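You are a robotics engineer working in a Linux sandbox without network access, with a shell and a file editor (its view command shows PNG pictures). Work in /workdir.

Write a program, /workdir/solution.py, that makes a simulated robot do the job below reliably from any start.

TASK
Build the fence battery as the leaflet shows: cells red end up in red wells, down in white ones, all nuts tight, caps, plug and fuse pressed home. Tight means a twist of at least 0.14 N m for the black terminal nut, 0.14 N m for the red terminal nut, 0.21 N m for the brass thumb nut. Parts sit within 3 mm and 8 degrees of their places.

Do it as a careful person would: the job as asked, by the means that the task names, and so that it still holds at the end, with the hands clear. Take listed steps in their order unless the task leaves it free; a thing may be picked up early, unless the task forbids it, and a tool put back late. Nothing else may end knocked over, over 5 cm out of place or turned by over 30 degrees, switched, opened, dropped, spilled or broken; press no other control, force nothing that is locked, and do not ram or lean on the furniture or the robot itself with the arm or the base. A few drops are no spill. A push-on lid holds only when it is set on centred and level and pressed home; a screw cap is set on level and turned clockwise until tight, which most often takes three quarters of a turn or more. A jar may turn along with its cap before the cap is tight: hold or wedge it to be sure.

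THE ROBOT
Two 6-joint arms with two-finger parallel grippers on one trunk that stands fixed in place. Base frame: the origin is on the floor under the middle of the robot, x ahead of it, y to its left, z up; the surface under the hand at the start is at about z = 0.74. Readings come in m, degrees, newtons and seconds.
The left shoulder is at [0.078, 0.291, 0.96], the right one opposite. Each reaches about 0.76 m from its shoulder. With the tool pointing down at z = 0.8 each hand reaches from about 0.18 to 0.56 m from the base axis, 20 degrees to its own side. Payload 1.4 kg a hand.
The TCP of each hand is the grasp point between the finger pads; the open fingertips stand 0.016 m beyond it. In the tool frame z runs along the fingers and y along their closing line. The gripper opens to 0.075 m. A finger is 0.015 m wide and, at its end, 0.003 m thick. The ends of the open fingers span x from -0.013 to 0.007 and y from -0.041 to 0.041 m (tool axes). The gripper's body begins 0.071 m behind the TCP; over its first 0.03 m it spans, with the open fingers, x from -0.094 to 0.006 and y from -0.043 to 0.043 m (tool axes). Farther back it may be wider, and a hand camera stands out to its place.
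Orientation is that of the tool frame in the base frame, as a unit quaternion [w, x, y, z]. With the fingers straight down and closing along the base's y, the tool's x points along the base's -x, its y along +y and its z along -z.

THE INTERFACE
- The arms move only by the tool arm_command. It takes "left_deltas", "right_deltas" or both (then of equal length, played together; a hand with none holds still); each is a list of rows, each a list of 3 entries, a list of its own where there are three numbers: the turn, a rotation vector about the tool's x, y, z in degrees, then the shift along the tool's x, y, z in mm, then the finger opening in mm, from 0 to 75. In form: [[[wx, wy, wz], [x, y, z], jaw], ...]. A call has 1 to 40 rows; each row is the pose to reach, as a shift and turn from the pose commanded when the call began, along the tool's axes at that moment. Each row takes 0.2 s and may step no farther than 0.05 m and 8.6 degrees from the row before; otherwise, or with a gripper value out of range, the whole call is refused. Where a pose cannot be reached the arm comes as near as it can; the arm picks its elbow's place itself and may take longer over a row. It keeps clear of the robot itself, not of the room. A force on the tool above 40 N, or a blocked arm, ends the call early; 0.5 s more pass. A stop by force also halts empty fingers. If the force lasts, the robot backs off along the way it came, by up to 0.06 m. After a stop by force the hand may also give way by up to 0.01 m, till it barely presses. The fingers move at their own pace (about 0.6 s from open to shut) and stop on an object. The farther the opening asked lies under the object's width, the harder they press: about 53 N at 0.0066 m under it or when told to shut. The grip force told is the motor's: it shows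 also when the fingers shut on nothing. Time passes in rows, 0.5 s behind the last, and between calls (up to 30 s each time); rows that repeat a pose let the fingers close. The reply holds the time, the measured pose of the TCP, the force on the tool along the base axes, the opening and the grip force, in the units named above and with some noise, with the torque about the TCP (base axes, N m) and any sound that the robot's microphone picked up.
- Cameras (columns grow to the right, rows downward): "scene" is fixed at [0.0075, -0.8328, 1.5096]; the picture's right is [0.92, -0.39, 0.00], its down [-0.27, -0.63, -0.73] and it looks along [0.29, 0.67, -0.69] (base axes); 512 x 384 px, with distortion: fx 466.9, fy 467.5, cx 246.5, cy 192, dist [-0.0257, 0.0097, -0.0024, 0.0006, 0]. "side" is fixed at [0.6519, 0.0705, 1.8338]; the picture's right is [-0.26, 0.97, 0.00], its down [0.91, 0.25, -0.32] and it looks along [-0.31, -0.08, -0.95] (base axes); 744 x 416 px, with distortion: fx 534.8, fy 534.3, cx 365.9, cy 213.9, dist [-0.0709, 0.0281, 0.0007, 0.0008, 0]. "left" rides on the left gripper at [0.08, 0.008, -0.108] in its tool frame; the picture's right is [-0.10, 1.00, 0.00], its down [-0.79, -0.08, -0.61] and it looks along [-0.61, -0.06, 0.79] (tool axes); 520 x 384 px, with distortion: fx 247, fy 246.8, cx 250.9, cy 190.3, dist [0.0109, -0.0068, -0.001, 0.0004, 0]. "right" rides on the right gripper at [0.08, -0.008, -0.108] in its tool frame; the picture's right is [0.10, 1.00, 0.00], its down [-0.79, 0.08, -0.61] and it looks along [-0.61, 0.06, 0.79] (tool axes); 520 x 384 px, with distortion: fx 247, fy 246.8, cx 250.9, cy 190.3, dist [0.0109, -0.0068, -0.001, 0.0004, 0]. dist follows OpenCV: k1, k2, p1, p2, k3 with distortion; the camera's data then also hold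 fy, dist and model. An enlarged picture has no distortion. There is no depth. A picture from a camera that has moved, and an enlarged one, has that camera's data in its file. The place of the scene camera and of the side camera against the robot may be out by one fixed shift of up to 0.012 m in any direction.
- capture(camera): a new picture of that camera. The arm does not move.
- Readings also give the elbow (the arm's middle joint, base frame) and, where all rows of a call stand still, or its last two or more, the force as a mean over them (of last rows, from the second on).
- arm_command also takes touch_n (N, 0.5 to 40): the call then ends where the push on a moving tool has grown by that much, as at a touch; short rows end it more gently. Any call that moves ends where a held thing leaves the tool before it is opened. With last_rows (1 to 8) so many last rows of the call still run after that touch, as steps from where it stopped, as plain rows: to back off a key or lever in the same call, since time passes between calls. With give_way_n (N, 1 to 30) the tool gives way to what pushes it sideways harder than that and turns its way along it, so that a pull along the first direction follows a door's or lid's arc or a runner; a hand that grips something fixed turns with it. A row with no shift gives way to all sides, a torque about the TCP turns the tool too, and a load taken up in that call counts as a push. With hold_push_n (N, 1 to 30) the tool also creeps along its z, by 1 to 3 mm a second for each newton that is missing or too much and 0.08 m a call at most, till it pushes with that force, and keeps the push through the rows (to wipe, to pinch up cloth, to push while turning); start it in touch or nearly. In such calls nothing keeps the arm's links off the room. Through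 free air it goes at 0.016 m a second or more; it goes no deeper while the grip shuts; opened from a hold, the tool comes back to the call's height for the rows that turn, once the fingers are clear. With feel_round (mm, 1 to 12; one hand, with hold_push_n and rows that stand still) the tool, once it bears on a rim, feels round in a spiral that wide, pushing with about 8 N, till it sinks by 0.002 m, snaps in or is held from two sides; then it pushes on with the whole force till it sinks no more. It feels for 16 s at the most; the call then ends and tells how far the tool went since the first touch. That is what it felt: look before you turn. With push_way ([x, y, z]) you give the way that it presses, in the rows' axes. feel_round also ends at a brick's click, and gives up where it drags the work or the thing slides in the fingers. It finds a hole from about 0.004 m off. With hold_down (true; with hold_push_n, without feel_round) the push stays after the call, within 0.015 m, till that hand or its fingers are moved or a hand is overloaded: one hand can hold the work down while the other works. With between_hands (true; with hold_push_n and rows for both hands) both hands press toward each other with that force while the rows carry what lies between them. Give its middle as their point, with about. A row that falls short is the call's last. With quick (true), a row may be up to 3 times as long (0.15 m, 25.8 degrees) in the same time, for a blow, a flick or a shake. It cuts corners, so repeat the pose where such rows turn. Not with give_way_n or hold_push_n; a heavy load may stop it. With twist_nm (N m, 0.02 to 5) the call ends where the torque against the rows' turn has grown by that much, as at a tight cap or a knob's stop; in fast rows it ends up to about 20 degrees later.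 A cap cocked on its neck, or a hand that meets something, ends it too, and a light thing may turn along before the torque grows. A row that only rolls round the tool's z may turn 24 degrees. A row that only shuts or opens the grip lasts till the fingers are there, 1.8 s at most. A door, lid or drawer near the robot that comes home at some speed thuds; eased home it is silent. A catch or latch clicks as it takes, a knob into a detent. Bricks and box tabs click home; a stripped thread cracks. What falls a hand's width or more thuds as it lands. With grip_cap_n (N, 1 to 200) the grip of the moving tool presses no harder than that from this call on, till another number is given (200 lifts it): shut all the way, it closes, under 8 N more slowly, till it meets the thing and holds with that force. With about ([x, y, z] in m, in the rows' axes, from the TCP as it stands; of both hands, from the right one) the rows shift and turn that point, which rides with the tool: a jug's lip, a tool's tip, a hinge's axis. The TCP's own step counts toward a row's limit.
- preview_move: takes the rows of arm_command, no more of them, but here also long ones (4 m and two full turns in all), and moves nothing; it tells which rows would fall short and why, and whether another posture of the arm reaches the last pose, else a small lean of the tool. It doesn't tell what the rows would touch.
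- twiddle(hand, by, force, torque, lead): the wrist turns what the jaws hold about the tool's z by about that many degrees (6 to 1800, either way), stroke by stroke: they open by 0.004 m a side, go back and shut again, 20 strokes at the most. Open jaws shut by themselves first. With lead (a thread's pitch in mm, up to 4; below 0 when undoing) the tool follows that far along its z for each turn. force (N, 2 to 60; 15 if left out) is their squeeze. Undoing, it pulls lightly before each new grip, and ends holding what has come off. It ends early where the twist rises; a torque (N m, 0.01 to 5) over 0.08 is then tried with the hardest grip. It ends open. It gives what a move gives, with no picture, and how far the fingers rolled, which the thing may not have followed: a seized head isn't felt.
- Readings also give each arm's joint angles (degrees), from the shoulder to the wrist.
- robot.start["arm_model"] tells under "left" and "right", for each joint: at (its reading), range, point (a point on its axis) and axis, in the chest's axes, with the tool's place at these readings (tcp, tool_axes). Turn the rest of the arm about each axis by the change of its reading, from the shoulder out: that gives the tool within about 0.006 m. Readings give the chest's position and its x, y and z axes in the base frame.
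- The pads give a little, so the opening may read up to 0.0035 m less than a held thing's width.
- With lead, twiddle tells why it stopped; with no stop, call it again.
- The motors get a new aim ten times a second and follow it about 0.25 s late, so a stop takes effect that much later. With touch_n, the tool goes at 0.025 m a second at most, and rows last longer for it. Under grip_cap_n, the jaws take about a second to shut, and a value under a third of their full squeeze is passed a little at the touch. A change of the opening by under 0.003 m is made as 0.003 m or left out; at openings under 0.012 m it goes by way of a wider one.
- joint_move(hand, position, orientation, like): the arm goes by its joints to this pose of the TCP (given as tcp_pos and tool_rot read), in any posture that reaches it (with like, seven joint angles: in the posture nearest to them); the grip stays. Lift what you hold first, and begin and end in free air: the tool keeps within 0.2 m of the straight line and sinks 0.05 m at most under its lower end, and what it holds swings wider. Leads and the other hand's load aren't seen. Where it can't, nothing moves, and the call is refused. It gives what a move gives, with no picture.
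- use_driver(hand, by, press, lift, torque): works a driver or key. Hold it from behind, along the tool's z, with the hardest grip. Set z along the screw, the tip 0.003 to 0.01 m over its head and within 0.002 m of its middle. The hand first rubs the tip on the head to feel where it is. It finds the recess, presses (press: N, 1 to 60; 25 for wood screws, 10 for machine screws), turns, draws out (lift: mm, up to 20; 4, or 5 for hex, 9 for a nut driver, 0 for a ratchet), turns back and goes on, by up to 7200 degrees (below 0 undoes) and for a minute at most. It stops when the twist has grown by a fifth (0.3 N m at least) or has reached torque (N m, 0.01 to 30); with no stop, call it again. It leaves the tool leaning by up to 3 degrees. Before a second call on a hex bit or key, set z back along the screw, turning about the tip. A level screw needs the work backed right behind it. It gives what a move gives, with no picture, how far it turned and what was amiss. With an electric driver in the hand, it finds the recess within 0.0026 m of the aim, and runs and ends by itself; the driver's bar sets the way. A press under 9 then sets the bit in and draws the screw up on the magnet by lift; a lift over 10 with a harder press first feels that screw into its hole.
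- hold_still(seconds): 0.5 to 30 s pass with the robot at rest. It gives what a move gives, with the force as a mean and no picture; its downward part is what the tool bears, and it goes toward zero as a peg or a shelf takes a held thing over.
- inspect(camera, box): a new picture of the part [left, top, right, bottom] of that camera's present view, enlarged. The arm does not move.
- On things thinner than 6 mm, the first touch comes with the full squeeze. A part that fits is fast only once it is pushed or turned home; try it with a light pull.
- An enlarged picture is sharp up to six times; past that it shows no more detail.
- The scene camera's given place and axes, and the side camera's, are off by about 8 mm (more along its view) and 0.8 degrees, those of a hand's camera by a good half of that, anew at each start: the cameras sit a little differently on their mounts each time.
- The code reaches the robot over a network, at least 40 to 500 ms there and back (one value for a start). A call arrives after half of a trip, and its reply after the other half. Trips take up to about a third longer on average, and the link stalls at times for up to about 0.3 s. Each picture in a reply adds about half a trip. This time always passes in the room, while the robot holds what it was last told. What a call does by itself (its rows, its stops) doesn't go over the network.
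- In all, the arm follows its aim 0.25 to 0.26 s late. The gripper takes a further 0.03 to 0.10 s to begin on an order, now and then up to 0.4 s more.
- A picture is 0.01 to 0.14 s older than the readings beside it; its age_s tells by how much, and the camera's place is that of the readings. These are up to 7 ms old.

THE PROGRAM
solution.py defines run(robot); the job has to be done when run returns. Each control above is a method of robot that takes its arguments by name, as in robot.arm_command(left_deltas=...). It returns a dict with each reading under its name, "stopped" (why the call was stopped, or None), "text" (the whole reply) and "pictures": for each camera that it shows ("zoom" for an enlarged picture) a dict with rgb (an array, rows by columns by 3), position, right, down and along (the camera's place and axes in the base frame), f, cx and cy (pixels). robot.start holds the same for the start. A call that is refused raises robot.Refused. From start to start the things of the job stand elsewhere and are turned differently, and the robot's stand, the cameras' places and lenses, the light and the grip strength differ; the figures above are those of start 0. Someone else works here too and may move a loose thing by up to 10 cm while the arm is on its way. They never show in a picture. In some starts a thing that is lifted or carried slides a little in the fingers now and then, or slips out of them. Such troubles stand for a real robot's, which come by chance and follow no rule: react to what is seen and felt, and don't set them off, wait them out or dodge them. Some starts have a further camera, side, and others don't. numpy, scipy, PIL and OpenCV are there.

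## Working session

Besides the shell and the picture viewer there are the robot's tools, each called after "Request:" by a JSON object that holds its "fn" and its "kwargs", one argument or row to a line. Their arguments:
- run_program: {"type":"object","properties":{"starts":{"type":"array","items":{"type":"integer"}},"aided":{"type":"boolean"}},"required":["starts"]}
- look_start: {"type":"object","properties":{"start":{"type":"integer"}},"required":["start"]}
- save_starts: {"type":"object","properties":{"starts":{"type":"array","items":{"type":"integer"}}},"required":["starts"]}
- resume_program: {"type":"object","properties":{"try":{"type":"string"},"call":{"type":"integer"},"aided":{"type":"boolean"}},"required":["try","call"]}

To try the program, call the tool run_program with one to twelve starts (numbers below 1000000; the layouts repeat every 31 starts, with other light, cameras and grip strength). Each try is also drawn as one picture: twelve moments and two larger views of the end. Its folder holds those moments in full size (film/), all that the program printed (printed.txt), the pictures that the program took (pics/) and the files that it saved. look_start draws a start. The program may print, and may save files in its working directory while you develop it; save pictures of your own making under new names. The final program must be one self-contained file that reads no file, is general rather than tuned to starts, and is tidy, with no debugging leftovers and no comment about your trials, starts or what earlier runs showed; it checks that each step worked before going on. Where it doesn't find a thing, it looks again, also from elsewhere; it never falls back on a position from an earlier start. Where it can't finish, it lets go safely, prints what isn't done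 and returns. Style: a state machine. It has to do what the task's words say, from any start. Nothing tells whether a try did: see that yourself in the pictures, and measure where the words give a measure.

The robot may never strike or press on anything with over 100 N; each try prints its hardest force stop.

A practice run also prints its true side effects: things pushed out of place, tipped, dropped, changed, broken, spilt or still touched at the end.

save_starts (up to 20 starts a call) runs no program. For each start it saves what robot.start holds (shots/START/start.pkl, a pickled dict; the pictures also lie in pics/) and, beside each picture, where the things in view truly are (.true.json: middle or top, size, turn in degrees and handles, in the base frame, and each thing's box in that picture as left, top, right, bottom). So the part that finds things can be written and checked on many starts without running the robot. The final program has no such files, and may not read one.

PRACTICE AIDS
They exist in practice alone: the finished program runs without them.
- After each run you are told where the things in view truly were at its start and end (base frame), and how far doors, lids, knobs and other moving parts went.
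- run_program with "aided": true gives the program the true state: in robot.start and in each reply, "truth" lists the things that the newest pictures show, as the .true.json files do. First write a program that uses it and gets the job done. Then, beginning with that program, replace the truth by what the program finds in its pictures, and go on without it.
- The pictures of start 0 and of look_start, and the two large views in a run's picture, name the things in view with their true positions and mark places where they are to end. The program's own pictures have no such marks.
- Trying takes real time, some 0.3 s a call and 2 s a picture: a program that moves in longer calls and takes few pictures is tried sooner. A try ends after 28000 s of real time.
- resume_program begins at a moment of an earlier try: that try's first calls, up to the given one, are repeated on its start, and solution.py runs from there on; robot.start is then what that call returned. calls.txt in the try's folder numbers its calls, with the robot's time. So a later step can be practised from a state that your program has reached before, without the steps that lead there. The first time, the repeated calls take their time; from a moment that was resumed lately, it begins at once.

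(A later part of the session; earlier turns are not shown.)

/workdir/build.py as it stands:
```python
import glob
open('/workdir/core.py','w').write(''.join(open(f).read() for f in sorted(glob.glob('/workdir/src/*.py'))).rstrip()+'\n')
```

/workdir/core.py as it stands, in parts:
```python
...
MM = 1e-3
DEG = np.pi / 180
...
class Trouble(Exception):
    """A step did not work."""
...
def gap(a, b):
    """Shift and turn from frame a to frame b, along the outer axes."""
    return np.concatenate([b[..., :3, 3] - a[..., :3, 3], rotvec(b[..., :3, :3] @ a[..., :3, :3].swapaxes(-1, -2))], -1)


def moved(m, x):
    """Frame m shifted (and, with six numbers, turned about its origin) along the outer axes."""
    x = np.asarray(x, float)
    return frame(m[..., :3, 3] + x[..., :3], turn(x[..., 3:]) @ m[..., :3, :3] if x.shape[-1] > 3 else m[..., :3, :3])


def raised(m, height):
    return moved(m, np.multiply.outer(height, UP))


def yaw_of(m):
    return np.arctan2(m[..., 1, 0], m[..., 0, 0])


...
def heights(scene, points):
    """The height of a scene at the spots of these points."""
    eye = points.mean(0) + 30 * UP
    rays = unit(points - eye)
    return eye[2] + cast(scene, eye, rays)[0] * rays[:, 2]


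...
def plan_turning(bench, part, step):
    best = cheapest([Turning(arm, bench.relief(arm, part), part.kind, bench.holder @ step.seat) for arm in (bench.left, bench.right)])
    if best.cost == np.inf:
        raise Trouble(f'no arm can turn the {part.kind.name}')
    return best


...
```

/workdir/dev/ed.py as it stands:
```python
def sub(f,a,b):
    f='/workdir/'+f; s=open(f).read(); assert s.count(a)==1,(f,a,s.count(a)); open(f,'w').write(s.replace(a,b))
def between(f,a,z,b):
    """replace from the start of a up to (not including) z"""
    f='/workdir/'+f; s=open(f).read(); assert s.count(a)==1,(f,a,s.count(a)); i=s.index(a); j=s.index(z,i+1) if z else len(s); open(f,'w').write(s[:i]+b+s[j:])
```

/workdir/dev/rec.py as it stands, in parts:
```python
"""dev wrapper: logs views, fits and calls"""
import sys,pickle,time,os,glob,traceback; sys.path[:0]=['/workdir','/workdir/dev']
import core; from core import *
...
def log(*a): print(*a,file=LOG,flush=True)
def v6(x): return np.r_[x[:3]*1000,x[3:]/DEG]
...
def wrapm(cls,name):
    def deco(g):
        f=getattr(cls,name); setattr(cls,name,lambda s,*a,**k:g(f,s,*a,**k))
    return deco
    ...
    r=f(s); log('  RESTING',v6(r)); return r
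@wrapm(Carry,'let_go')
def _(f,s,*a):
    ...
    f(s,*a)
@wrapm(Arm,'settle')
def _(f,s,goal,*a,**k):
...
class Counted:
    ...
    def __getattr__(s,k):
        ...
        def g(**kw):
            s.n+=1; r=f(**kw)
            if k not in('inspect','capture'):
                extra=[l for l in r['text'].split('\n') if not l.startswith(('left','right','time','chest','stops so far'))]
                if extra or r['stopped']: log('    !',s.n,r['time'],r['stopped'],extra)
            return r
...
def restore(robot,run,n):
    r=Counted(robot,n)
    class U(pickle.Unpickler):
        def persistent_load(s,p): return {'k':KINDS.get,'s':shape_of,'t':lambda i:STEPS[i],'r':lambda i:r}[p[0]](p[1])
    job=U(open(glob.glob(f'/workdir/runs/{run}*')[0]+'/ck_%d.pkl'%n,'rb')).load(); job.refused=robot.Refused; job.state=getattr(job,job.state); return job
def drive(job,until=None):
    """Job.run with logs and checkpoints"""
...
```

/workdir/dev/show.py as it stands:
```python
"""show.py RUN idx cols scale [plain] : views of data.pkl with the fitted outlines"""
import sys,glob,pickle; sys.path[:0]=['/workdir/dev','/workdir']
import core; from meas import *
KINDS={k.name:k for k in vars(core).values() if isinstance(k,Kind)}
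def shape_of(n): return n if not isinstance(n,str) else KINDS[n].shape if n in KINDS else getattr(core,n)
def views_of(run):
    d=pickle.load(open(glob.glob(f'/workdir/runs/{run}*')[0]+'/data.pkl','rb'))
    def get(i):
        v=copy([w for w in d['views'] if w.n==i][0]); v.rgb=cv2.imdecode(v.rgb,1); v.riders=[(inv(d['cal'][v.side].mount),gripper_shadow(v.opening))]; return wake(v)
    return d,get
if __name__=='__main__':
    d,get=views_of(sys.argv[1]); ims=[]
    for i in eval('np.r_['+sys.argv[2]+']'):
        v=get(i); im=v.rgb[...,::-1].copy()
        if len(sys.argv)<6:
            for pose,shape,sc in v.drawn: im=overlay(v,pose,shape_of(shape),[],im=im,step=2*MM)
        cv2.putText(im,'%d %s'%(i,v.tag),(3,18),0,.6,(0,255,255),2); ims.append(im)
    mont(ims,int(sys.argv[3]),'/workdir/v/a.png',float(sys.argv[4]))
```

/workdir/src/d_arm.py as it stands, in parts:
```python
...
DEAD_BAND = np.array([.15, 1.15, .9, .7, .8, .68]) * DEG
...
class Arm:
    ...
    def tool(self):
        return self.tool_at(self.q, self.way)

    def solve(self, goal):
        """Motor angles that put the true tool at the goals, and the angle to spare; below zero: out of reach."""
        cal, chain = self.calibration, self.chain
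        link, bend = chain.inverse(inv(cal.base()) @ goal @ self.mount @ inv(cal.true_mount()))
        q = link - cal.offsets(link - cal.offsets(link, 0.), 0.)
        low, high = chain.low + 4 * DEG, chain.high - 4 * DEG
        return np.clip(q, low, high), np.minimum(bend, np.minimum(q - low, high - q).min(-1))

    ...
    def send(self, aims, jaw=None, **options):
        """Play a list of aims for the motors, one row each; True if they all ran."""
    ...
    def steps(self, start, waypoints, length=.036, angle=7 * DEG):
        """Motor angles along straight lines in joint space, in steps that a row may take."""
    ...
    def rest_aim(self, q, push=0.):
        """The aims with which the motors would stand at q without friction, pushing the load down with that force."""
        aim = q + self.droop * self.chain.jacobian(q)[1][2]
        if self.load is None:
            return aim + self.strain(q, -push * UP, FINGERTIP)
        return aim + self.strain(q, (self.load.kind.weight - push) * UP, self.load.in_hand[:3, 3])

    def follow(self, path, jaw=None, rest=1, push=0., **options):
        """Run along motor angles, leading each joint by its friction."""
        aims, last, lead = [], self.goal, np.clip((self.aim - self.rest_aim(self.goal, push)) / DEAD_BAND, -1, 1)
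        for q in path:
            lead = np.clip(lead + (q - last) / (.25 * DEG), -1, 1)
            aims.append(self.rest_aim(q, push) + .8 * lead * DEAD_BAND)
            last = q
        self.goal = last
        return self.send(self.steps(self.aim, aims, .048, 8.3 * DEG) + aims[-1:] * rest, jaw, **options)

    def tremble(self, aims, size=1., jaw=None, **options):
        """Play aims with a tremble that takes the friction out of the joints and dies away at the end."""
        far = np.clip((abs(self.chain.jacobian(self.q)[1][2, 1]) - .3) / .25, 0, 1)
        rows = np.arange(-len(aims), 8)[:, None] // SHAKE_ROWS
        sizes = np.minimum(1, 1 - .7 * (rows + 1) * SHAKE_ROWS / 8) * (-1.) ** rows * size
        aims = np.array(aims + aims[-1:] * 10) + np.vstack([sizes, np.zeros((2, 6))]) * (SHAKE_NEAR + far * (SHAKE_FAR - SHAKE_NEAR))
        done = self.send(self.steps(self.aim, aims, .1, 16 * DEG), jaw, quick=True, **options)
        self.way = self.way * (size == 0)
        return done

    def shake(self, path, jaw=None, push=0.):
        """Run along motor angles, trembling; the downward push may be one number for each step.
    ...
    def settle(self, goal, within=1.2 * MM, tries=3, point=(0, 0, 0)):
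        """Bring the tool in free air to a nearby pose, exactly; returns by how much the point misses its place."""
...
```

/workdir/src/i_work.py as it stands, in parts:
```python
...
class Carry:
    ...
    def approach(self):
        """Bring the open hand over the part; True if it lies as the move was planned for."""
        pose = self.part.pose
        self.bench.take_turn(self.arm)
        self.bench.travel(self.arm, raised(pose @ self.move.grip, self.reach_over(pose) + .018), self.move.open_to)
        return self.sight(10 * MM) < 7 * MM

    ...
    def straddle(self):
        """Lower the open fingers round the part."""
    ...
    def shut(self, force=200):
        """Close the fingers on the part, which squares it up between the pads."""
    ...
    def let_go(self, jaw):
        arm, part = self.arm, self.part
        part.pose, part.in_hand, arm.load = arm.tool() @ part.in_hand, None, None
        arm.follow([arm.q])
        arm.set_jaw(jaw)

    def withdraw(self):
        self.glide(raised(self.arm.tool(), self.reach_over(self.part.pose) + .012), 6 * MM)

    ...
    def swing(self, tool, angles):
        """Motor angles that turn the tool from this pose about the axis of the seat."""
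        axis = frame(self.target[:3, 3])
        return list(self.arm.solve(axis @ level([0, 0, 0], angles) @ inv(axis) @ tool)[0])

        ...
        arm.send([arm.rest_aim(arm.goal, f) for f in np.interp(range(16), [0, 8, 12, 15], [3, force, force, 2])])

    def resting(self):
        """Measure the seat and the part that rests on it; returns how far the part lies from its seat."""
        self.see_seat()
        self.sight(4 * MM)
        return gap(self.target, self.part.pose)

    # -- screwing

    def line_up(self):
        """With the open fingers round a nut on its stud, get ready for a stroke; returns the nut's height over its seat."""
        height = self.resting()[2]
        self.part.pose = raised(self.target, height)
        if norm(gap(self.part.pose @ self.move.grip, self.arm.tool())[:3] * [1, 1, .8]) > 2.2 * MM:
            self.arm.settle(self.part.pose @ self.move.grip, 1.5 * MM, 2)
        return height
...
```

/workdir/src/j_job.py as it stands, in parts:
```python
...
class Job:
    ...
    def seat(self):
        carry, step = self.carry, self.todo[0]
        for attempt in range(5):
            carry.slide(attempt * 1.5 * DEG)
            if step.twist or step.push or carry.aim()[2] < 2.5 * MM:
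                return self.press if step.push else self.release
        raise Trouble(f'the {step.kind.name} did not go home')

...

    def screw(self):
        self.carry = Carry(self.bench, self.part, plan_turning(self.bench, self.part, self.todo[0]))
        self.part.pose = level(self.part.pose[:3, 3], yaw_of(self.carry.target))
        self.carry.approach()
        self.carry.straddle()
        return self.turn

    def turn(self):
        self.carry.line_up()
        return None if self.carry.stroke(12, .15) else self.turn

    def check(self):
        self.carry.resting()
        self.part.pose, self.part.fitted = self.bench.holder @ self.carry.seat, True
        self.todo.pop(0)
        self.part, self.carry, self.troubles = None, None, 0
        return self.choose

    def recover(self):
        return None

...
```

Request:
{"fn": "resume_program", "kwargs": {
  "try": "029_start5",
  "call": 532,
  "aided": true
}}

```text
start 5: the program ran to its end; ended at 1408 s after 84 calls; force stops 0; side effects: none; picture: runs/030_start5/film.png
truly, at the start (base frame, m): cell holder middle [0.32, -0.181, 0.806], turned -81.0 degrees; lithium cell middle [0.493, 0.024, 0.784], turned -90.0 degrees; lithium cell middle [0.428, 0.024, 0.784], turned 90.0 degrees; lithium cell middle [0.493, 0.086, 0.784], turned -90.0 degrees; lithium cell middle [0.428, 0.086, 0.784], turned 90.0 degrees; lithium cell middle [0.493, 0.148, 0.784], turned -90.0 degrees; lithium cell middle [0.428, 0.148, 0.784], turned 90.0 degrees; lithium cell middle [0.493, 0.21, 0.784], turned -90.0 degrees; lithium cell middle [0.428, 0.21, 0.784], turned 90.0 degrees; copper link plate middle [0.393, -0.42, 0.757], turned -90.0 degrees; copper link plate middle [0.393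, -0.54, 0.757], turned -90.0 degrees; clear terminal guard middle [0.488, -0.48, 0.769], turned -90.0 degrees; black terminal nut middle [0.343, 0.21, 0.759], turned -90.0 degrees; red terminal nut middle [0.343, 0.148, 0.759], turned -90.0 degrees; brass thumb nut middle [0.284, -0.39, 0.756], turned 13.0 degrees; white stud cap middle [0.275, -0.568, 0.758], turned -116.0 degrees
truly, at the end (base frame, m): cell holder middle [0.32, -0.181, 0.806], turned -81.0 degrees; lithium cell middle [0.358, -0.098, 0.791], turned -82.0 degrees; lithium cell middle [0.365, -0.145, 0.791], turned 8.0 degrees; lithium cell middle [0.374, -0.201, 0.791], turned -82.0 degrees; lithium cell middle [0.381, -0.248, 0.791], turned -3.0 degrees; lithium cell middle [0.311, -0.105, 0.791], turned -103.0 degrees; lithium cell middle [0.318, -0.152, 0.791], turned -13.0 degrees; lithium cell middle [0.326, -0.207, 0.791], turned -112.0 degrees; lithium cell middle [0.334, -0.255, 0.791], turned 86.0 degrees; copper link plate middle [0.338, -0.125, 0.834], turned 8.0 degrees; copper link plate middle [0.354, -0.228, 0.834], turned 9.0 degrees; clear terminal guard middle [0.487, -0.48, 0.769], turned -90.0 degrees; black terminal nut middle [0.343, 0.21, 0.759], turned -90.0 degrees; red terminal nut middle [0.343, 0.148, 0.759], turned -90.0 degrees; brass thumb nut middle [0.338, -0.125, 0.849], turned -8.0 degrees; white stud cap middle [0.274, -0.568, 0.758], turned -116.0 degrees
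```

```bash
cd /workdir; cut -c1-230 runs/030_start5/log.txt | grep -v -E "^  (holder|sight|shut|settle)|^== turn"
```

```text
  RESTING [ 0.2 -0.3  1.1 -0.2 -0.  -0. ]
    ! 536 1222.6 stopped in row 17 (right hand): the torque grew by the amount asked; the commanded pose is now the measured one ['stopped in row 17 (right hand): the torque grew by the amount asked; the commanded pose is now the 
  stroke end [   1.3   -0.1    0.5    0.    -0.6 -111.9] T [  7.  -3. -19.] F [-0.2 -0.6  0.2] open 26.7
[(0.806, -81.0, {'tilt': 0, 'foot_top_z': [0.74, 0.871]}), (0.849, 34.0, {'tilt': 0, 'foot_top_z': [0.842, 0.856]})]
  RESTING [ 0.3 -0.4  0.6 -0.3  0.1  0.1]
TW 0.15 tool turned 31.5  [(0.806, -81.0, {'tilt': 0, 'foot_top_z': [0.74, 0.871]}), (0.849, 3.0, {'tilt': 0, 'foot_top_z': [0.842, 0.856]})]
  stroke end [  0.2   0.7   0.7  -0.   -0.3 -30. ] T [-4. 15. 76.] F [-1.5 -3.  -4.7] open 26.7
   after [(0.806, -81.0, {'tilt': 0, 'foot_top_z': [0.74, 0.871]}), (0.849, 3.0, {'tilt': 0, 'foot_top_z': [0.842, 0.856]})]
  RESTING [ 0.  -0.5  0.4 -0.3  0.  -0.1]
TW 0.25 tool turned 31.0  [(0.806, -81.0, {'tilt': 0, 'foot_top_z': [0.74, 0.871]}), (0.849, 2.0, {'tilt': 0, 'foot_top_z': [0.842, 0.856]})]
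  stroke end [ -1.1   5.6   0.3   0.8   0.5 -29.7] T [ 0. 21. 78.] F [ 0.5 -0.7 -2. ] open 26.4
   after [(0.806, -81.0, {'tilt': 0, 'foot_top_z': [0.74, 0.871]}), (0.849, 2.0, {'tilt': 0, 'foot_top_z': [0.842, 0.856]})]
  RESTING [ 0.2 -0.6  0.5 -0.3  0.1  0.2]
TW 0.35 tool turned 30.9  [(0.806, -81.0, {'tilt': 0, 'foot_top_z': [0.74, 0.871]}), (0.849, -1.0, {'tilt': 0, 'foot_top_z': [0.842, 0.856]})]
  stroke end [ -1.1   1.9   0.5   0.1  -0.2 -29.4] T [-1. 13. 90.] F [-1.3 -2.8 -3.2] open 26.4
   after [(0.806, -81.0, {'tilt': 0, 'foot_top_z': [0.74, 0.871]}), (0.849, -1.0, {'tilt': 0, 'foot_top_z': [0.842, 0.856]})]
  RESTING [-0.  -0.5  0.2 -0.3  0.   0. ]
TW 0.5 tool turned 31.5  [(0.806, -81.0, {'tilt': 0, 'foot_top_z': [0.74, 0.871]}), (0.849, -3.0, {'tilt': 0, 'foot_top_z': [0.842, 0.856]})]
  stroke end [ -1.5   4.9   0.4   0.7   0.2 -29.9] T [ 0. 15. 79.] F [-0.6 -0.9 -3.1] open 26.1
   after [(0.806, -81.0, {'tilt': 0, 'foot_top_z': [0.74, 0.871]}), (0.849, -3.0, {'tilt': 0, 'foot_top_z': [0.842, 0.856]})]
  RESTING [ 0.2 -0.6  0.5 -0.4  0.1 -0. ]
TW 0.7 tool turned 31.9  [(0.806, -81.0, {'tilt': 0, 'foot_top_z': [0.74, 0.871]}), (0.849, -4.0, {'tilt': 0, 'foot_top_z': [0.842, 0.856]})]
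  stroke end [ -1.2   3.8   0.7   0.4   0.1 -30.5] T [-2. 12. 75.] F [-2.  -2.  -0.2] open 26.1
   after [(0.806, -81.0, {'tilt': 0, 'foot_top_z': [0.74, 0.871]}), (0.849, -4.0, {'tilt': 0, 'foot_top_z': [0.842, 0.856]})]
  RESTING [ 0.2 -0.6  0.5 -0.3  0.1 -0.1]
TW 1.0 tool turned 32.1  [(0.806, -81.0, {'tilt': 0, 'foot_top_z': [0.74, 0.871]}), (0.849, -6.0, {'tilt': 0, 'foot_top_z': [0.842, 0.856]})]
  stroke end [ -0.6   1.2   0.4  -0.   -0.5 -30.7] T [-8. 20. 66.] F [-0.7 -1.5 -0.3] open 26.1
   after [(0.806, -81.0, {'tilt': 0, 'foot_top_z': [0.74, 0.871]}), (0.849, -6.0, {'tilt': 0, 'foot_top_z': [0.842, 0.856]})]
  RESTING [ 0.1 -0.6  0.4 -0.3  0.   0.1]
TW 1.4 tool turned 32.5  [(0.806, -81.0, {'tilt': 0, 'foot_top_z': [0.74, 0.871]}), (0.849, -7.0, {'tilt': 0, 'foot_top_z': [0.842, 0.856]})]
  stroke end [ -0.2   2.4   0.6   0.4  -0.8 -61.7] T [ 4. 21. 61.] F [-2.5 -1.8  0.3] open 26.1
   after [(0.806, -81.0, {'tilt': 0, 'foot_top_z': [0.74, 0.871]}), (0.849, -7.0, {'tilt': 0, 'foot_top_z': [0.842, 0.856]})]
  RESTING [-0.1 -0.5 -0.1 -0.2 -0.  -0.1]
TW 2.0 tool turned 32.2  [(0.806, -81.0, {'tilt': 0, 'foot_top_z': [0.74, 0.871]}), (0.849, -8.0, {'tilt': 0, 'foot_top_z': [0.842, 0.856]})]
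  stroke end [  0.2   0.2  -0.1   0.2  -1.2 -93.1] T [ 7. 22. 63.] F [-2.1 -1.8  0.5] open 26.1
   after [(0.806, -81.0, {'tilt': 0, 'foot_top_z': [0.74, 0.871]}), (0.849, -8.0, {'tilt': 0, 'foot_top_z': [0.842, 0.856]})]
```

```bash
cd /workdir
cat > /tmp/e9.py <<'EOF'
import sys; sys.path[:0]=['/workdir/dev']
from ed import *
between('src/d_arm.py',"    def follow(self","    def tremble",'''    def follow(self, path, jaw=None, rest=1, push=0., **options):
        """Run along motor angles, leading each joint by its friction."""
        aims, last, lead = [], self.goal, np.clip((self.aim - self.rest_aim(self.goal, push)) / DEAD_BAND, -1, 1)
        for q in path:
            lead = np.clip(lead + (q - last) / (.25 * DEG), -1, 1)
            aims.append(self.rest_aim(q, push) + .8 * lead * DEAD_BAND)
            last = q
        self.goal, pace = last, 2 if options.get('quick') else 1
        return self.send(self.steps(self.aim, aims, pace * .048, pace * 8.3 * DEG) + aims[-1:] * rest, jaw, **options)

''')
between('src/i_work.py',"    # -- screwing",None,'''
class Screwing(Carry):
    """A nut on its stud, turned stroke by stroke."""

    GRIP = 210
    FRICTION = .12

    def __init__(self, bench, part, step):
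        super().__init__(bench, part, plan_turning(bench, part, step))
        self.twist, self.squeeze, self.heights, self.drift = step.twist, self.GRIP * step.twist, [], np.zeros(3)
        part.pose = raised(self.target, gap(self.target, part.pose)[2])

    def line_up(self):
        """With the open fingers round the nut, get ready for a stroke; notes the nut's height over its seat."""
        self.heights.append(self.resting()[2])
        self.part.pose = raised(self.target, self.heights[-1])
        miss = gap(self.part.pose @ self.move.grip, self.arm.tool())[:3]
        self.drift = np.clip(self.drift + .5 * miss, -3 * MM, 3 * MM)
        if norm(miss) > 3 * MM:
            self.arm.settle(self.part.pose @ self.move.grip, 2.5 * MM, 2)

    def turn(self, sweep, pace, **options):
        """Grip the nut and turn it clockwise; returns the angle, and the torque that it bears at the end."""
        arm = self.arm
        self.shut(self.squeeze)
        start = arm.tool()
        arm.follow(self.swing(start, -np.linspace(0, sweep, 1 + round(sweep / pace))[1:]), push=2., quick=True, **options)
        twist = np.inf if arm.reply['stopped'] else arm.reply[arm.side + '_ft_torque'][2] - self.FRICTION
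        return (yaw_of(start) - yaw_of(arm.tool()) + .5) % (2 * np.pi) - .5, twist

    def go_back(self, angle, nut):
        self.part.pose, self.part.in_hand, self.arm.load = nut, None, None
        path = self.swing(nut @ self.move.grip, np.linspace(-angle, 0, 2 + int(abs(angle) / (12 * DEG))))
        path[-1] = self.arm.solve(moved(nut @ self.move.grip, -self.drift))[0]
        self.arm.shake(path[:1] * 3 + path, self.move.open_to)

    def stroke(self):
        """One sweep and back; True if the nut has begun to bear."""
        nut = self.part.pose
        angle, twist = self.turn(self.move.sweep, (12 if self.heights[-1] > 2 * MM else 7) * DEG, twist_nm=1.3 * self.twist)
        self.go_back(angle, nut)
        return twist > self.twist

    def tighten(self):
        """A short sweep, in which the pads slip before the thread can strip; True if the nut bore more than it must."""
        nut = self.part.pose
        angle, twist = self.turn(28 * DEG, 2 * DEG)
        self.let_go(self.move.open_to)
        self.go_back(angle, nut)
        return 1.25 * self.twist < twist < np.inf

    def stalled(self):
        return len(self.heights) > 8 and self.heights[-1] > self.heights[-9] - .7 * MM
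''')
between('src/j_job.py',"    def screw(self)","    def check(self)",'''    def screw(self):
        self.carry = Screwing(self.bench, self.part, self.todo[0])
        self.carry.approach()
        self.carry.straddle()
        return self.run_down

    def run_down(self):
        self.carry.line_up()
        if self.carry.stalled():
            raise Trouble(f'the {self.part.kind.name} does not go down its thread')
        return self.tighten if self.carry.stroke() else self.run_down

    def tighten(self):
        self.carry.line_up()
        if not self.carry.tighten():
            return self.run_down
        self.carry.withdraw()
        return self.check

''')
between('dev/rec.py',"@wrapm(Carry,'let_go')","@wrapm(Arm,'settle')","""@wrapm(Screwing,'turn')
def _(f,s,*a,**k):
    r=f(s,*a,**k); log('  TURN h %.1f ang %.0f tw %.2f'%(s.heights[-1]*1000,r[0]/DEG,r[1]),v6(gap(s.target,s.arm.tool()@s.part.in_hand))[:5],'F',s.arm.force,'open %.1f'%s.arm.opening,'drift',s.drift*1000); return r
@wrapm(Carry,'press')
def _(f,s,force):
    n=len(CALLS); f(s,force); log('  PRESS',[(c['F'],c['ok']) for c in CALLS[n:]])
""")
sub('dev/rec.py',"log('    !',s.n,r['time'],r['stopped'],extra)","log('    !',s.n,r['time'],extra)")
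EOF
python3 /tmp/e9.py; python3 build.py; python3 -c "import core"; cat > solution.py <<'EOF'
import sys; sys.path[:0]=['/workdir/dev']
from rec import *
def run(robot):
    job=restore.__call__(robot,'029_start5',532); job.state=job.screw; job.carry.withdraw()
    drive(job)
EOF
sed -i "s/job.state=getattr(job,job.state); return job/job.state=getattr(job,job.state,None); return job/" dev/rec.py
```

```text
(no output)
```

Request:
{"fn": "resume_program", "kwargs": {
  "try": "029_start5",
  "call": 532
}}

```text
start 5: the program ran to its end; ended at 1688 s after 182 calls; force stops 0; side effects: none; picture: runs/031_start5/film.png
truly, at the start (base frame, m): cell holder middle [0.32, -0.181, 0.806], turned -81.0 degrees; lithium cell middle [0.493, 0.024, 0.784], turned -90.0 degrees; lithium cell middle [0.428, 0.024, 0.784], turned 90.0 degrees; lithium cell middle [0.493, 0.086, 0.784], turned -90.0 degrees; lithium cell middle [0.428, 0.086, 0.784], turned 90.0 degrees; lithium cell middle [0.493, 0.148, 0.784], turned -90.0 degrees; lithium cell middle [0.428, 0.148, 0.784], turned 90.0 degrees; lithium cell middle [0.493, 0.21, 0.784], turned -90.0 degrees; lithium cell middle [0.428, 0.21, 0.784], turned 90.0 degrees; copper link plate middle [0.393, -0.42, 0.757], turned -90.0 degrees; copper link plate middle [0.393, -0.54, 0.757], turned -90.0 degrees; clear terminal guard middle [0.488, -0.48, 0.769], turned -90.0 degrees; black terminal nut middle [0.343, 0.21, 0.759], turned -90.0 degrees; red terminal nut middle [0.343, 0.148, 0.759], turned -90.0 degrees; brass thumb nut middle [0.284, -0.39, 0.756], turned 13.0 degrees; white stud cap middle [0.275, -0.568, 0.758], turned -116.0 degrees
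truly, at the end (base frame, m): cell holder middle [0.32, -0.181, 0.806], turned -81.0 degrees; lithium cell middle [0.358, -0.098, 0.791], turned -82.0 degrees; lithium cell middle [0.365, -0.145, 0.791], turned 8.0 degrees; lithium cell middle [0.374, -0.201, 0.791], turned -82.0 degrees; lithium cell middle [0.381, -0.248, 0.791], turned -3.0 degrees; lithium cell middle [0.311, -0.106, 0.791], turned -102.0 degrees; lithium cell middle [0.318, -0.152, 0.791], turned -12.0 degrees; lithium cell middle [0.334, -0.255, 0.791], turned 86.0 degrees; copper link plate middle [0.338, -0.125, 0.834], turned 9.0 degrees; copper link plate middle [0.354, -0.228, 0.834], turned 9.0 degrees; clear terminal guard middle [0.346, -0.177, 0.868], turned -80.0 degrees; black terminal nut middle [0.343, 0.21, 0.759], turned -90.0 degrees; red terminal nut middle [0.343, 0.148, 0.759], turned -90.0 degrees; brass thumb nut middle [0.338, -0.125, 0.849], turned 8.0 degrees; white stud cap middle [0.274, -0.558, 0.758], turned -118.0 degrees; brass thumb nut middle [0.354, -0.228, 0.849], turned -42.0 degrees
Trouble the fingers did not close on the white cap as they should
```

```bash
cd /workdir; cut -c1-150 runs/031_start5/log.txt | grep -v -E "^  (holder|shut)|^== run_down" | awk '/== (screw|tighten)/{s=1} /== check/{s=0} !(s && /sight|RESTING/)'
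```

```text
  glide [ 1.   1.6 -1.4  0.3 -0.1 -0.3] F [ 0.7  0.  -0.5]
== screw brass thumb nut call 533 t 1218 cpu 0
  plan brass thumb nut right turn cost 2.6 tilt 10 open 42 rel 0 head 128>128 sweep 190 hold 2.7
  glide [ 2.1  2.7  0.5  0.5 -0.3 -0.2] F [-0.3  0.   0.5]
    ! 545 1245.3 ['stopped in row 18 (right hand): the torque grew by the amount asked; the commanded pose is now the measured one']
  TURN h 0.9 ang 119 tw inf [ 0.3  0.8  0.4 -0.2  0.5] F [-0.7  0.  -0.1] open 26.4 drift [ 1.   0.6 -0.7]
== tighten brass thumb nut call 546 t 1251 cpu 1
  settle [ 2.8 -0.7  4.8] > 6.0 2
  TURN h 0.9 ang 22 tw 0.59 [-0.3  0.8  0.9 -0.  -0.1] F [-0.2 -1.1 -4.8] open 26.4 drift [2.4 0.3 1.7]
  glide [ 4.   1.4  3.7  0.4 -0.6  1.2] F [0.3 0.2 1. ]
== check brass thumb nut call 556 t 1276 cpu 2
  sight 7 0.50 (fit 0.52) [ 1.2 -1.8  0.1 -0.3 -0.1 -0. ]
  RESTING [ 0.4 -0.7  1.2 -0.2  0.   0.2]
== choose brass thumb nut call 558 t 1276 cpu 2
== approach brass thumb nut call 558 t 1276 cpu 2
  plan brass thumb nut right final cost 0.8 tilt 10 open 48 rel 42 head -80>18 sweep 0 hold 5.2
  sight 8 0.73 (fit 0.73) [-2.  -0.4  3.5 -0.2 -0.1  0. ]
== grasp brass thumb nut call 561 t 1287 cpu 2
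  glide [ 9.4 -2.5  2.2 -0.4 -0.5  1.3] F [0.  0.7 0.4]
  sight 9 0.80 (fit 0.80) [-0.2 -0.   0.6  0.1  0.  -0. ]
  glide [ 8.9 -1.8  2.9 -0.4 -0.6  1.4] F [ 0.3 -0.1 -1.1]
  inhand 10 0.84 0.59 n114 [ 0.5 -0.   0.2 -0.  -0.2  0. ] y -0.0 open 26.1
== insert brass thumb nut call 570 t 1310 cpu 3
  inhand 12 0.82 0.64 n113 [-0.   0.  -0.3 -0.  -0.8  0. ] y -0.0 open 26.1
  AIM [ 2.2 -0.3 54.5  0.2 -1.3  0.9] F [-3.  -0.7 -1.3]
  inhand 14 0.80 0.63 n112 [-0.   0.  -0.  -0.  -0.2  0. ] y -0.0 open 26.1
  AIM [ 3.7 -0.1 42.7  0.1 -0.9  1.3] F [-0.1  0.9 -0.2]
  inhand 16 0.81 0.62 n112 [-0.  0.  0. -0. -0.  0.] y -0.0 open 26.1
  AIM [ 1.8  0.1 28.9  0.1  0.1  1.4] F [ 0.  -0.2 -0.9]
  inhand 18 0.81 0.65 n113 [ 0. -0.  0.  0.  0. -0.] y -0.0 open 26.1
  AIM [ 1.9  1.1 42.1  0.1 -0.6  1.3] F [-0.5 -0.1 -1.2]
  inhand 20 0.81 0.63 n114 [ 0.  -0.  -0.  -0.   0.1  0. ] y -0.0 open 26.1
  AIM [ 0.8  0.  27.3  0.1  0.   1.4] F [-0.5 -1.1 -0.3]
== seat brass thumb nut call 591 t 1352 cpu 4
== release brass thumb nut call 592 t 1359 cpu 4
  glide [ 3.9 -0.2  1.4  0.  -0.6  1.1] F [1.9 0.9 0. ]
== screw brass thumb nut call 595 t 1365 cpu 4
  plan brass thumb nut right turn cost 2.6 tilt 10 open 42 rel 0 head -161>108 sweep 190 hold 2.7
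  glide [ 1.6 -0.7  1.3  0.  -0.3  1.2] F [-0.3 -0.6 -1.1]
  TURN h 8.4 ang 188 tw -0.08 [ 0.1 -0.7  8.   0.3  0.5] F [-1.   0.1 -0.3] open 26.7 drift [ 0.2 -0.7  0.6]
  settle [ 2.6 -0.9  2.6] > 2.9 2
  TURN h 7.9 ang 188 tw -0.09 [-0.4 -1.5  7.3 -0.   0.8] F [ 1.8 -0.5  0.9] open 26.4 drift [ 1.5 -1.1  1.9]
  TURN h 6.9 ang 188 tw -0.10 [ 0.1 -0.3  6.  -0.2  0.1] F [2.1 0.  0.4] open 27.0 drift [ 2.  -0.4  1.9]
  TURN h 6.6 ang 188 tw -0.14 [ 0.  -0.3  5.9  0.9  0.4] F [ 0.2 -0.5  1.1] open 26.7 drift [ 2.2 -1.   2.1]
  TURN h 5.9 ang 188 tw -0.07 [-0.1 -1.   5.2  1.   0.5] F [-0.5 -0.8  0.1] open 26.4 drift [ 1.8 -1.8  1.7]
  TURN h 5.1 ang 188 tw -0.05 [-0.5 -0.2  4.4  0.4  0.4] F [ 0.9 -0.2  0.1] open 26.7 drift [ 1.4 -0.9  1.4]
  TURN h 4.8 ang 188 tw -0.04 [-0.3 -0.7  4.   0.3  0.5] F [3.1 0.5 0.2] open 27.0 drift [ 1.8 -1.1  1.5]
  TURN h 4.0 ang 187 tw -0.03 [-0.5 -0.6  3.2  0.8  0.6] F [ 2.6  0.3 -0.6] open 26.4 drift [ 1.6 -1.3  1.2]
  TURN h 3.3 ang 188 tw -0.08 [-0.2 -0.8  2.7  0.8  0.8] F [ 0.2 -1.1  0.3] open 26.4 drift [ 1.6 -1.8  1.8]
  TURN h 2.4 ang 188 tw -0.06 [-0.   0.1  1.7 -0.1  0.1] F [4.1 1.1 0.6] open 27.0 drift [ 1.9 -0.8  1.9]
  TURN h 1.9 ang 188 tw -0.07 [-0.1 -1.2  1.4  1.1  0.9] F [-1.8 -0.2  0.1] open 27.0 drift [ 1.7 -1.5  1.8]
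    ! 663 1563.7 ['stopped in row 18 (right hand): the torque grew by the amount asked; the commanded pose is now the measured one']
  TURN h 1.1 ang 118 tw inf [-0.7  1.3  0.9 -0.5 -0. ] F [-0.4  0.2 -0.7] open 26.1 drift [ 2.1 -0.8  2.1]
== tighten brass thumb nut call 664 t 1569 cpu 9
  TURN h 0.9 ang 22 tw 0.53 [-0.5  0.3  0.7  0.3 -1. ] F [-0.1 -0.2  0.6] open 26.4 drift [ 1.2 -1.8  2.1]
  glide [-0.7 -1.   0.8  0.1 -0.2  2. ] F [0.1 0.2 0.1]
== check brass thumb nut call 672 t 1587 cpu 9
  sight 50 0.64 (fit 0.68) [ 0.  -0.3  0.4 -0.2 -0.1 -0. ]
  RESTING [-0.  -0.4  1.  -0.2 -0.1 -0. ]
== choose guard call 674 t 1587 cpu 9
== approach guard call 674 t 1587 cpu 9
  plan guard right final cost 0.3 tilt 10 open 34 rel 28 head -1>8 sweep 0 hold 7.2
  sight 51 0.76 (fit 0.76) [ 3.2  3.1  0.5 -0.3 -0.1 -0.1]
== grasp guard call 676 t 1595 cpu 10
  glide [ 9.7  3.2  9.8 -0.2 -0.8  2. ] F [-1.8 -0.1 -0.1]
  sight 52 0.78 (fit 0.78) [-0.4 -1.3 -0.3  0.1 -0.1 -0.1]
  glide [ 7.   3.5  4.6 -0.1 -0.2  1.9] F [ 3.  -1.4 -0.9]
  inhand 53 0.77 0.77 n578 [ 0.3  0.1 -0.3 -0.3 -0.1  0.8] y 0.1 open 15.4
== insert guard call 685 t 1620 cpu 11
  inhand 55 0.69 0.69 n568 [-0.2 -0.1  0.2  0.1 -0.2 -0.2] y 0.0 open 15.4
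  AIM [-3.7 -2.4 38.9  0.2 -0.4  2.2] F [1.5 0.5 0.5]
  inhand 57 0.60 0.60 n574 [-0.4 -0.2  1.5  0.  -5.1 -0.7] y -0.2 open 15.1
  AIM [-2.1 -1.6 26.2  0.9 -5.3  2.4] F [ 1.   1.2 -1.2]
  inhand 59 0.57 0.57 n566 [ 0.2  0.  -0.5 -0.1  0.1 -0. ] y -0.2 open 15.1
  AIM [-1.1 -1.4 13.1  0.4 -0.2  1. ] F [ 0.1 -0.5 -2.2]
== seat guard call 697 t 1645 cpu 14
  inhand 61 0.69 0.69 n551 [-0.   0.1  0.2 -0.1 -0.1  0.1] y -0.1 open 15.1
  AIM [-0.8 -1.2 -1.4  0.1 -0.5  1.2] F [ 1.  -0.1  1.1]
== release guard call 700 t 1651 cpu 15
  glide [-3.9 -1.7  1.3  0.1 -0.2  1.8] F [1.  0.  0.2]
== check guard call 703 t 1660 cpu 15
  sight 63 0.66 (fit 0.68) [ 0.6 -0.3  0.1  0.  -0.3 -0.2]
  RESTING [-0.8 -0.7 -1.5  0.1 -0.7  1.1]
== choose white cap call 705 t 1660 cpu 16
== approach white cap call 705 t 1660 cpu 16
  plan white cap right final cost 1.6 tilt 10 open 38 rel 32 head -50>28 sweep 0 hold 3.2
  sight 64 0.41 (fit 0.65) [ 2.9  3.4 -1.   0.1  0.1  0. ]
== grasp white cap call 707 t 1668 cpu 17
  glide [11.7 -3.2  4.3 -0.4 -0.4  2. ] F [-0.7  1.   0.2]
  sight 65 0.25 (fit 0.70) [-1.1 -0.5  0.1 -0.   0.  -0. ]
TROUBLE the fingers did not close on the white cap as they should
== recover white cap call 714 t 1687 cpu 17
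```

```bash
cd /workdir && python3 dev/show.py 031_start5 52,55,57,63,64,65 3 .9
```

```text
(no output)
```

View /workdir/v/a.png

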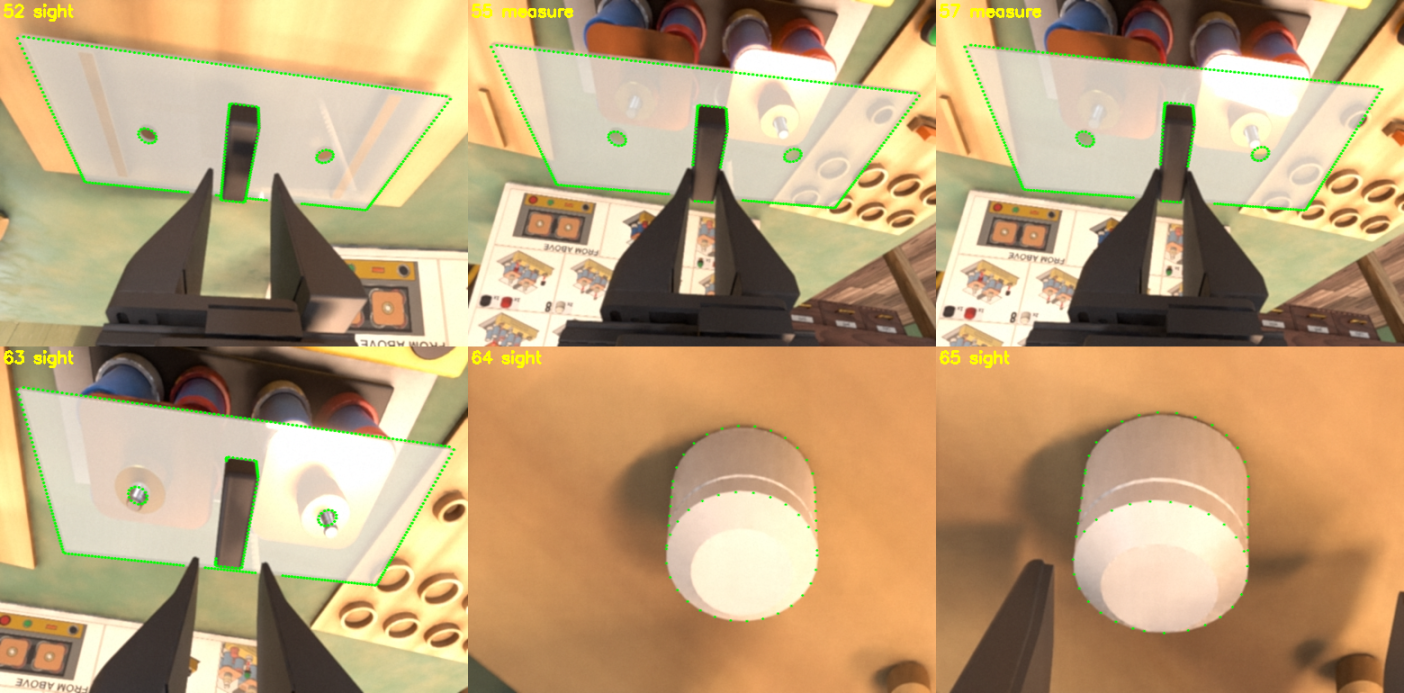

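```bash
cd /workdir && ls && wc -l src/*.py
```

```text
__pycache__
bak
build.py
core.py
dev
pics
runs
sheet.py
sheet2.py
shots
showtruth.py
solution.py
src
start0
v
  281 src/a_geom.py
  139 src/b_models.py
  193 src/c_vision.py
  334 src/d_arm.py
   86 src/e_find.py
  259 src/g_bench.py
  159 src/h_plan.py
  230 src/i_work.py
  136 src/j_job.py
 1817 total
```

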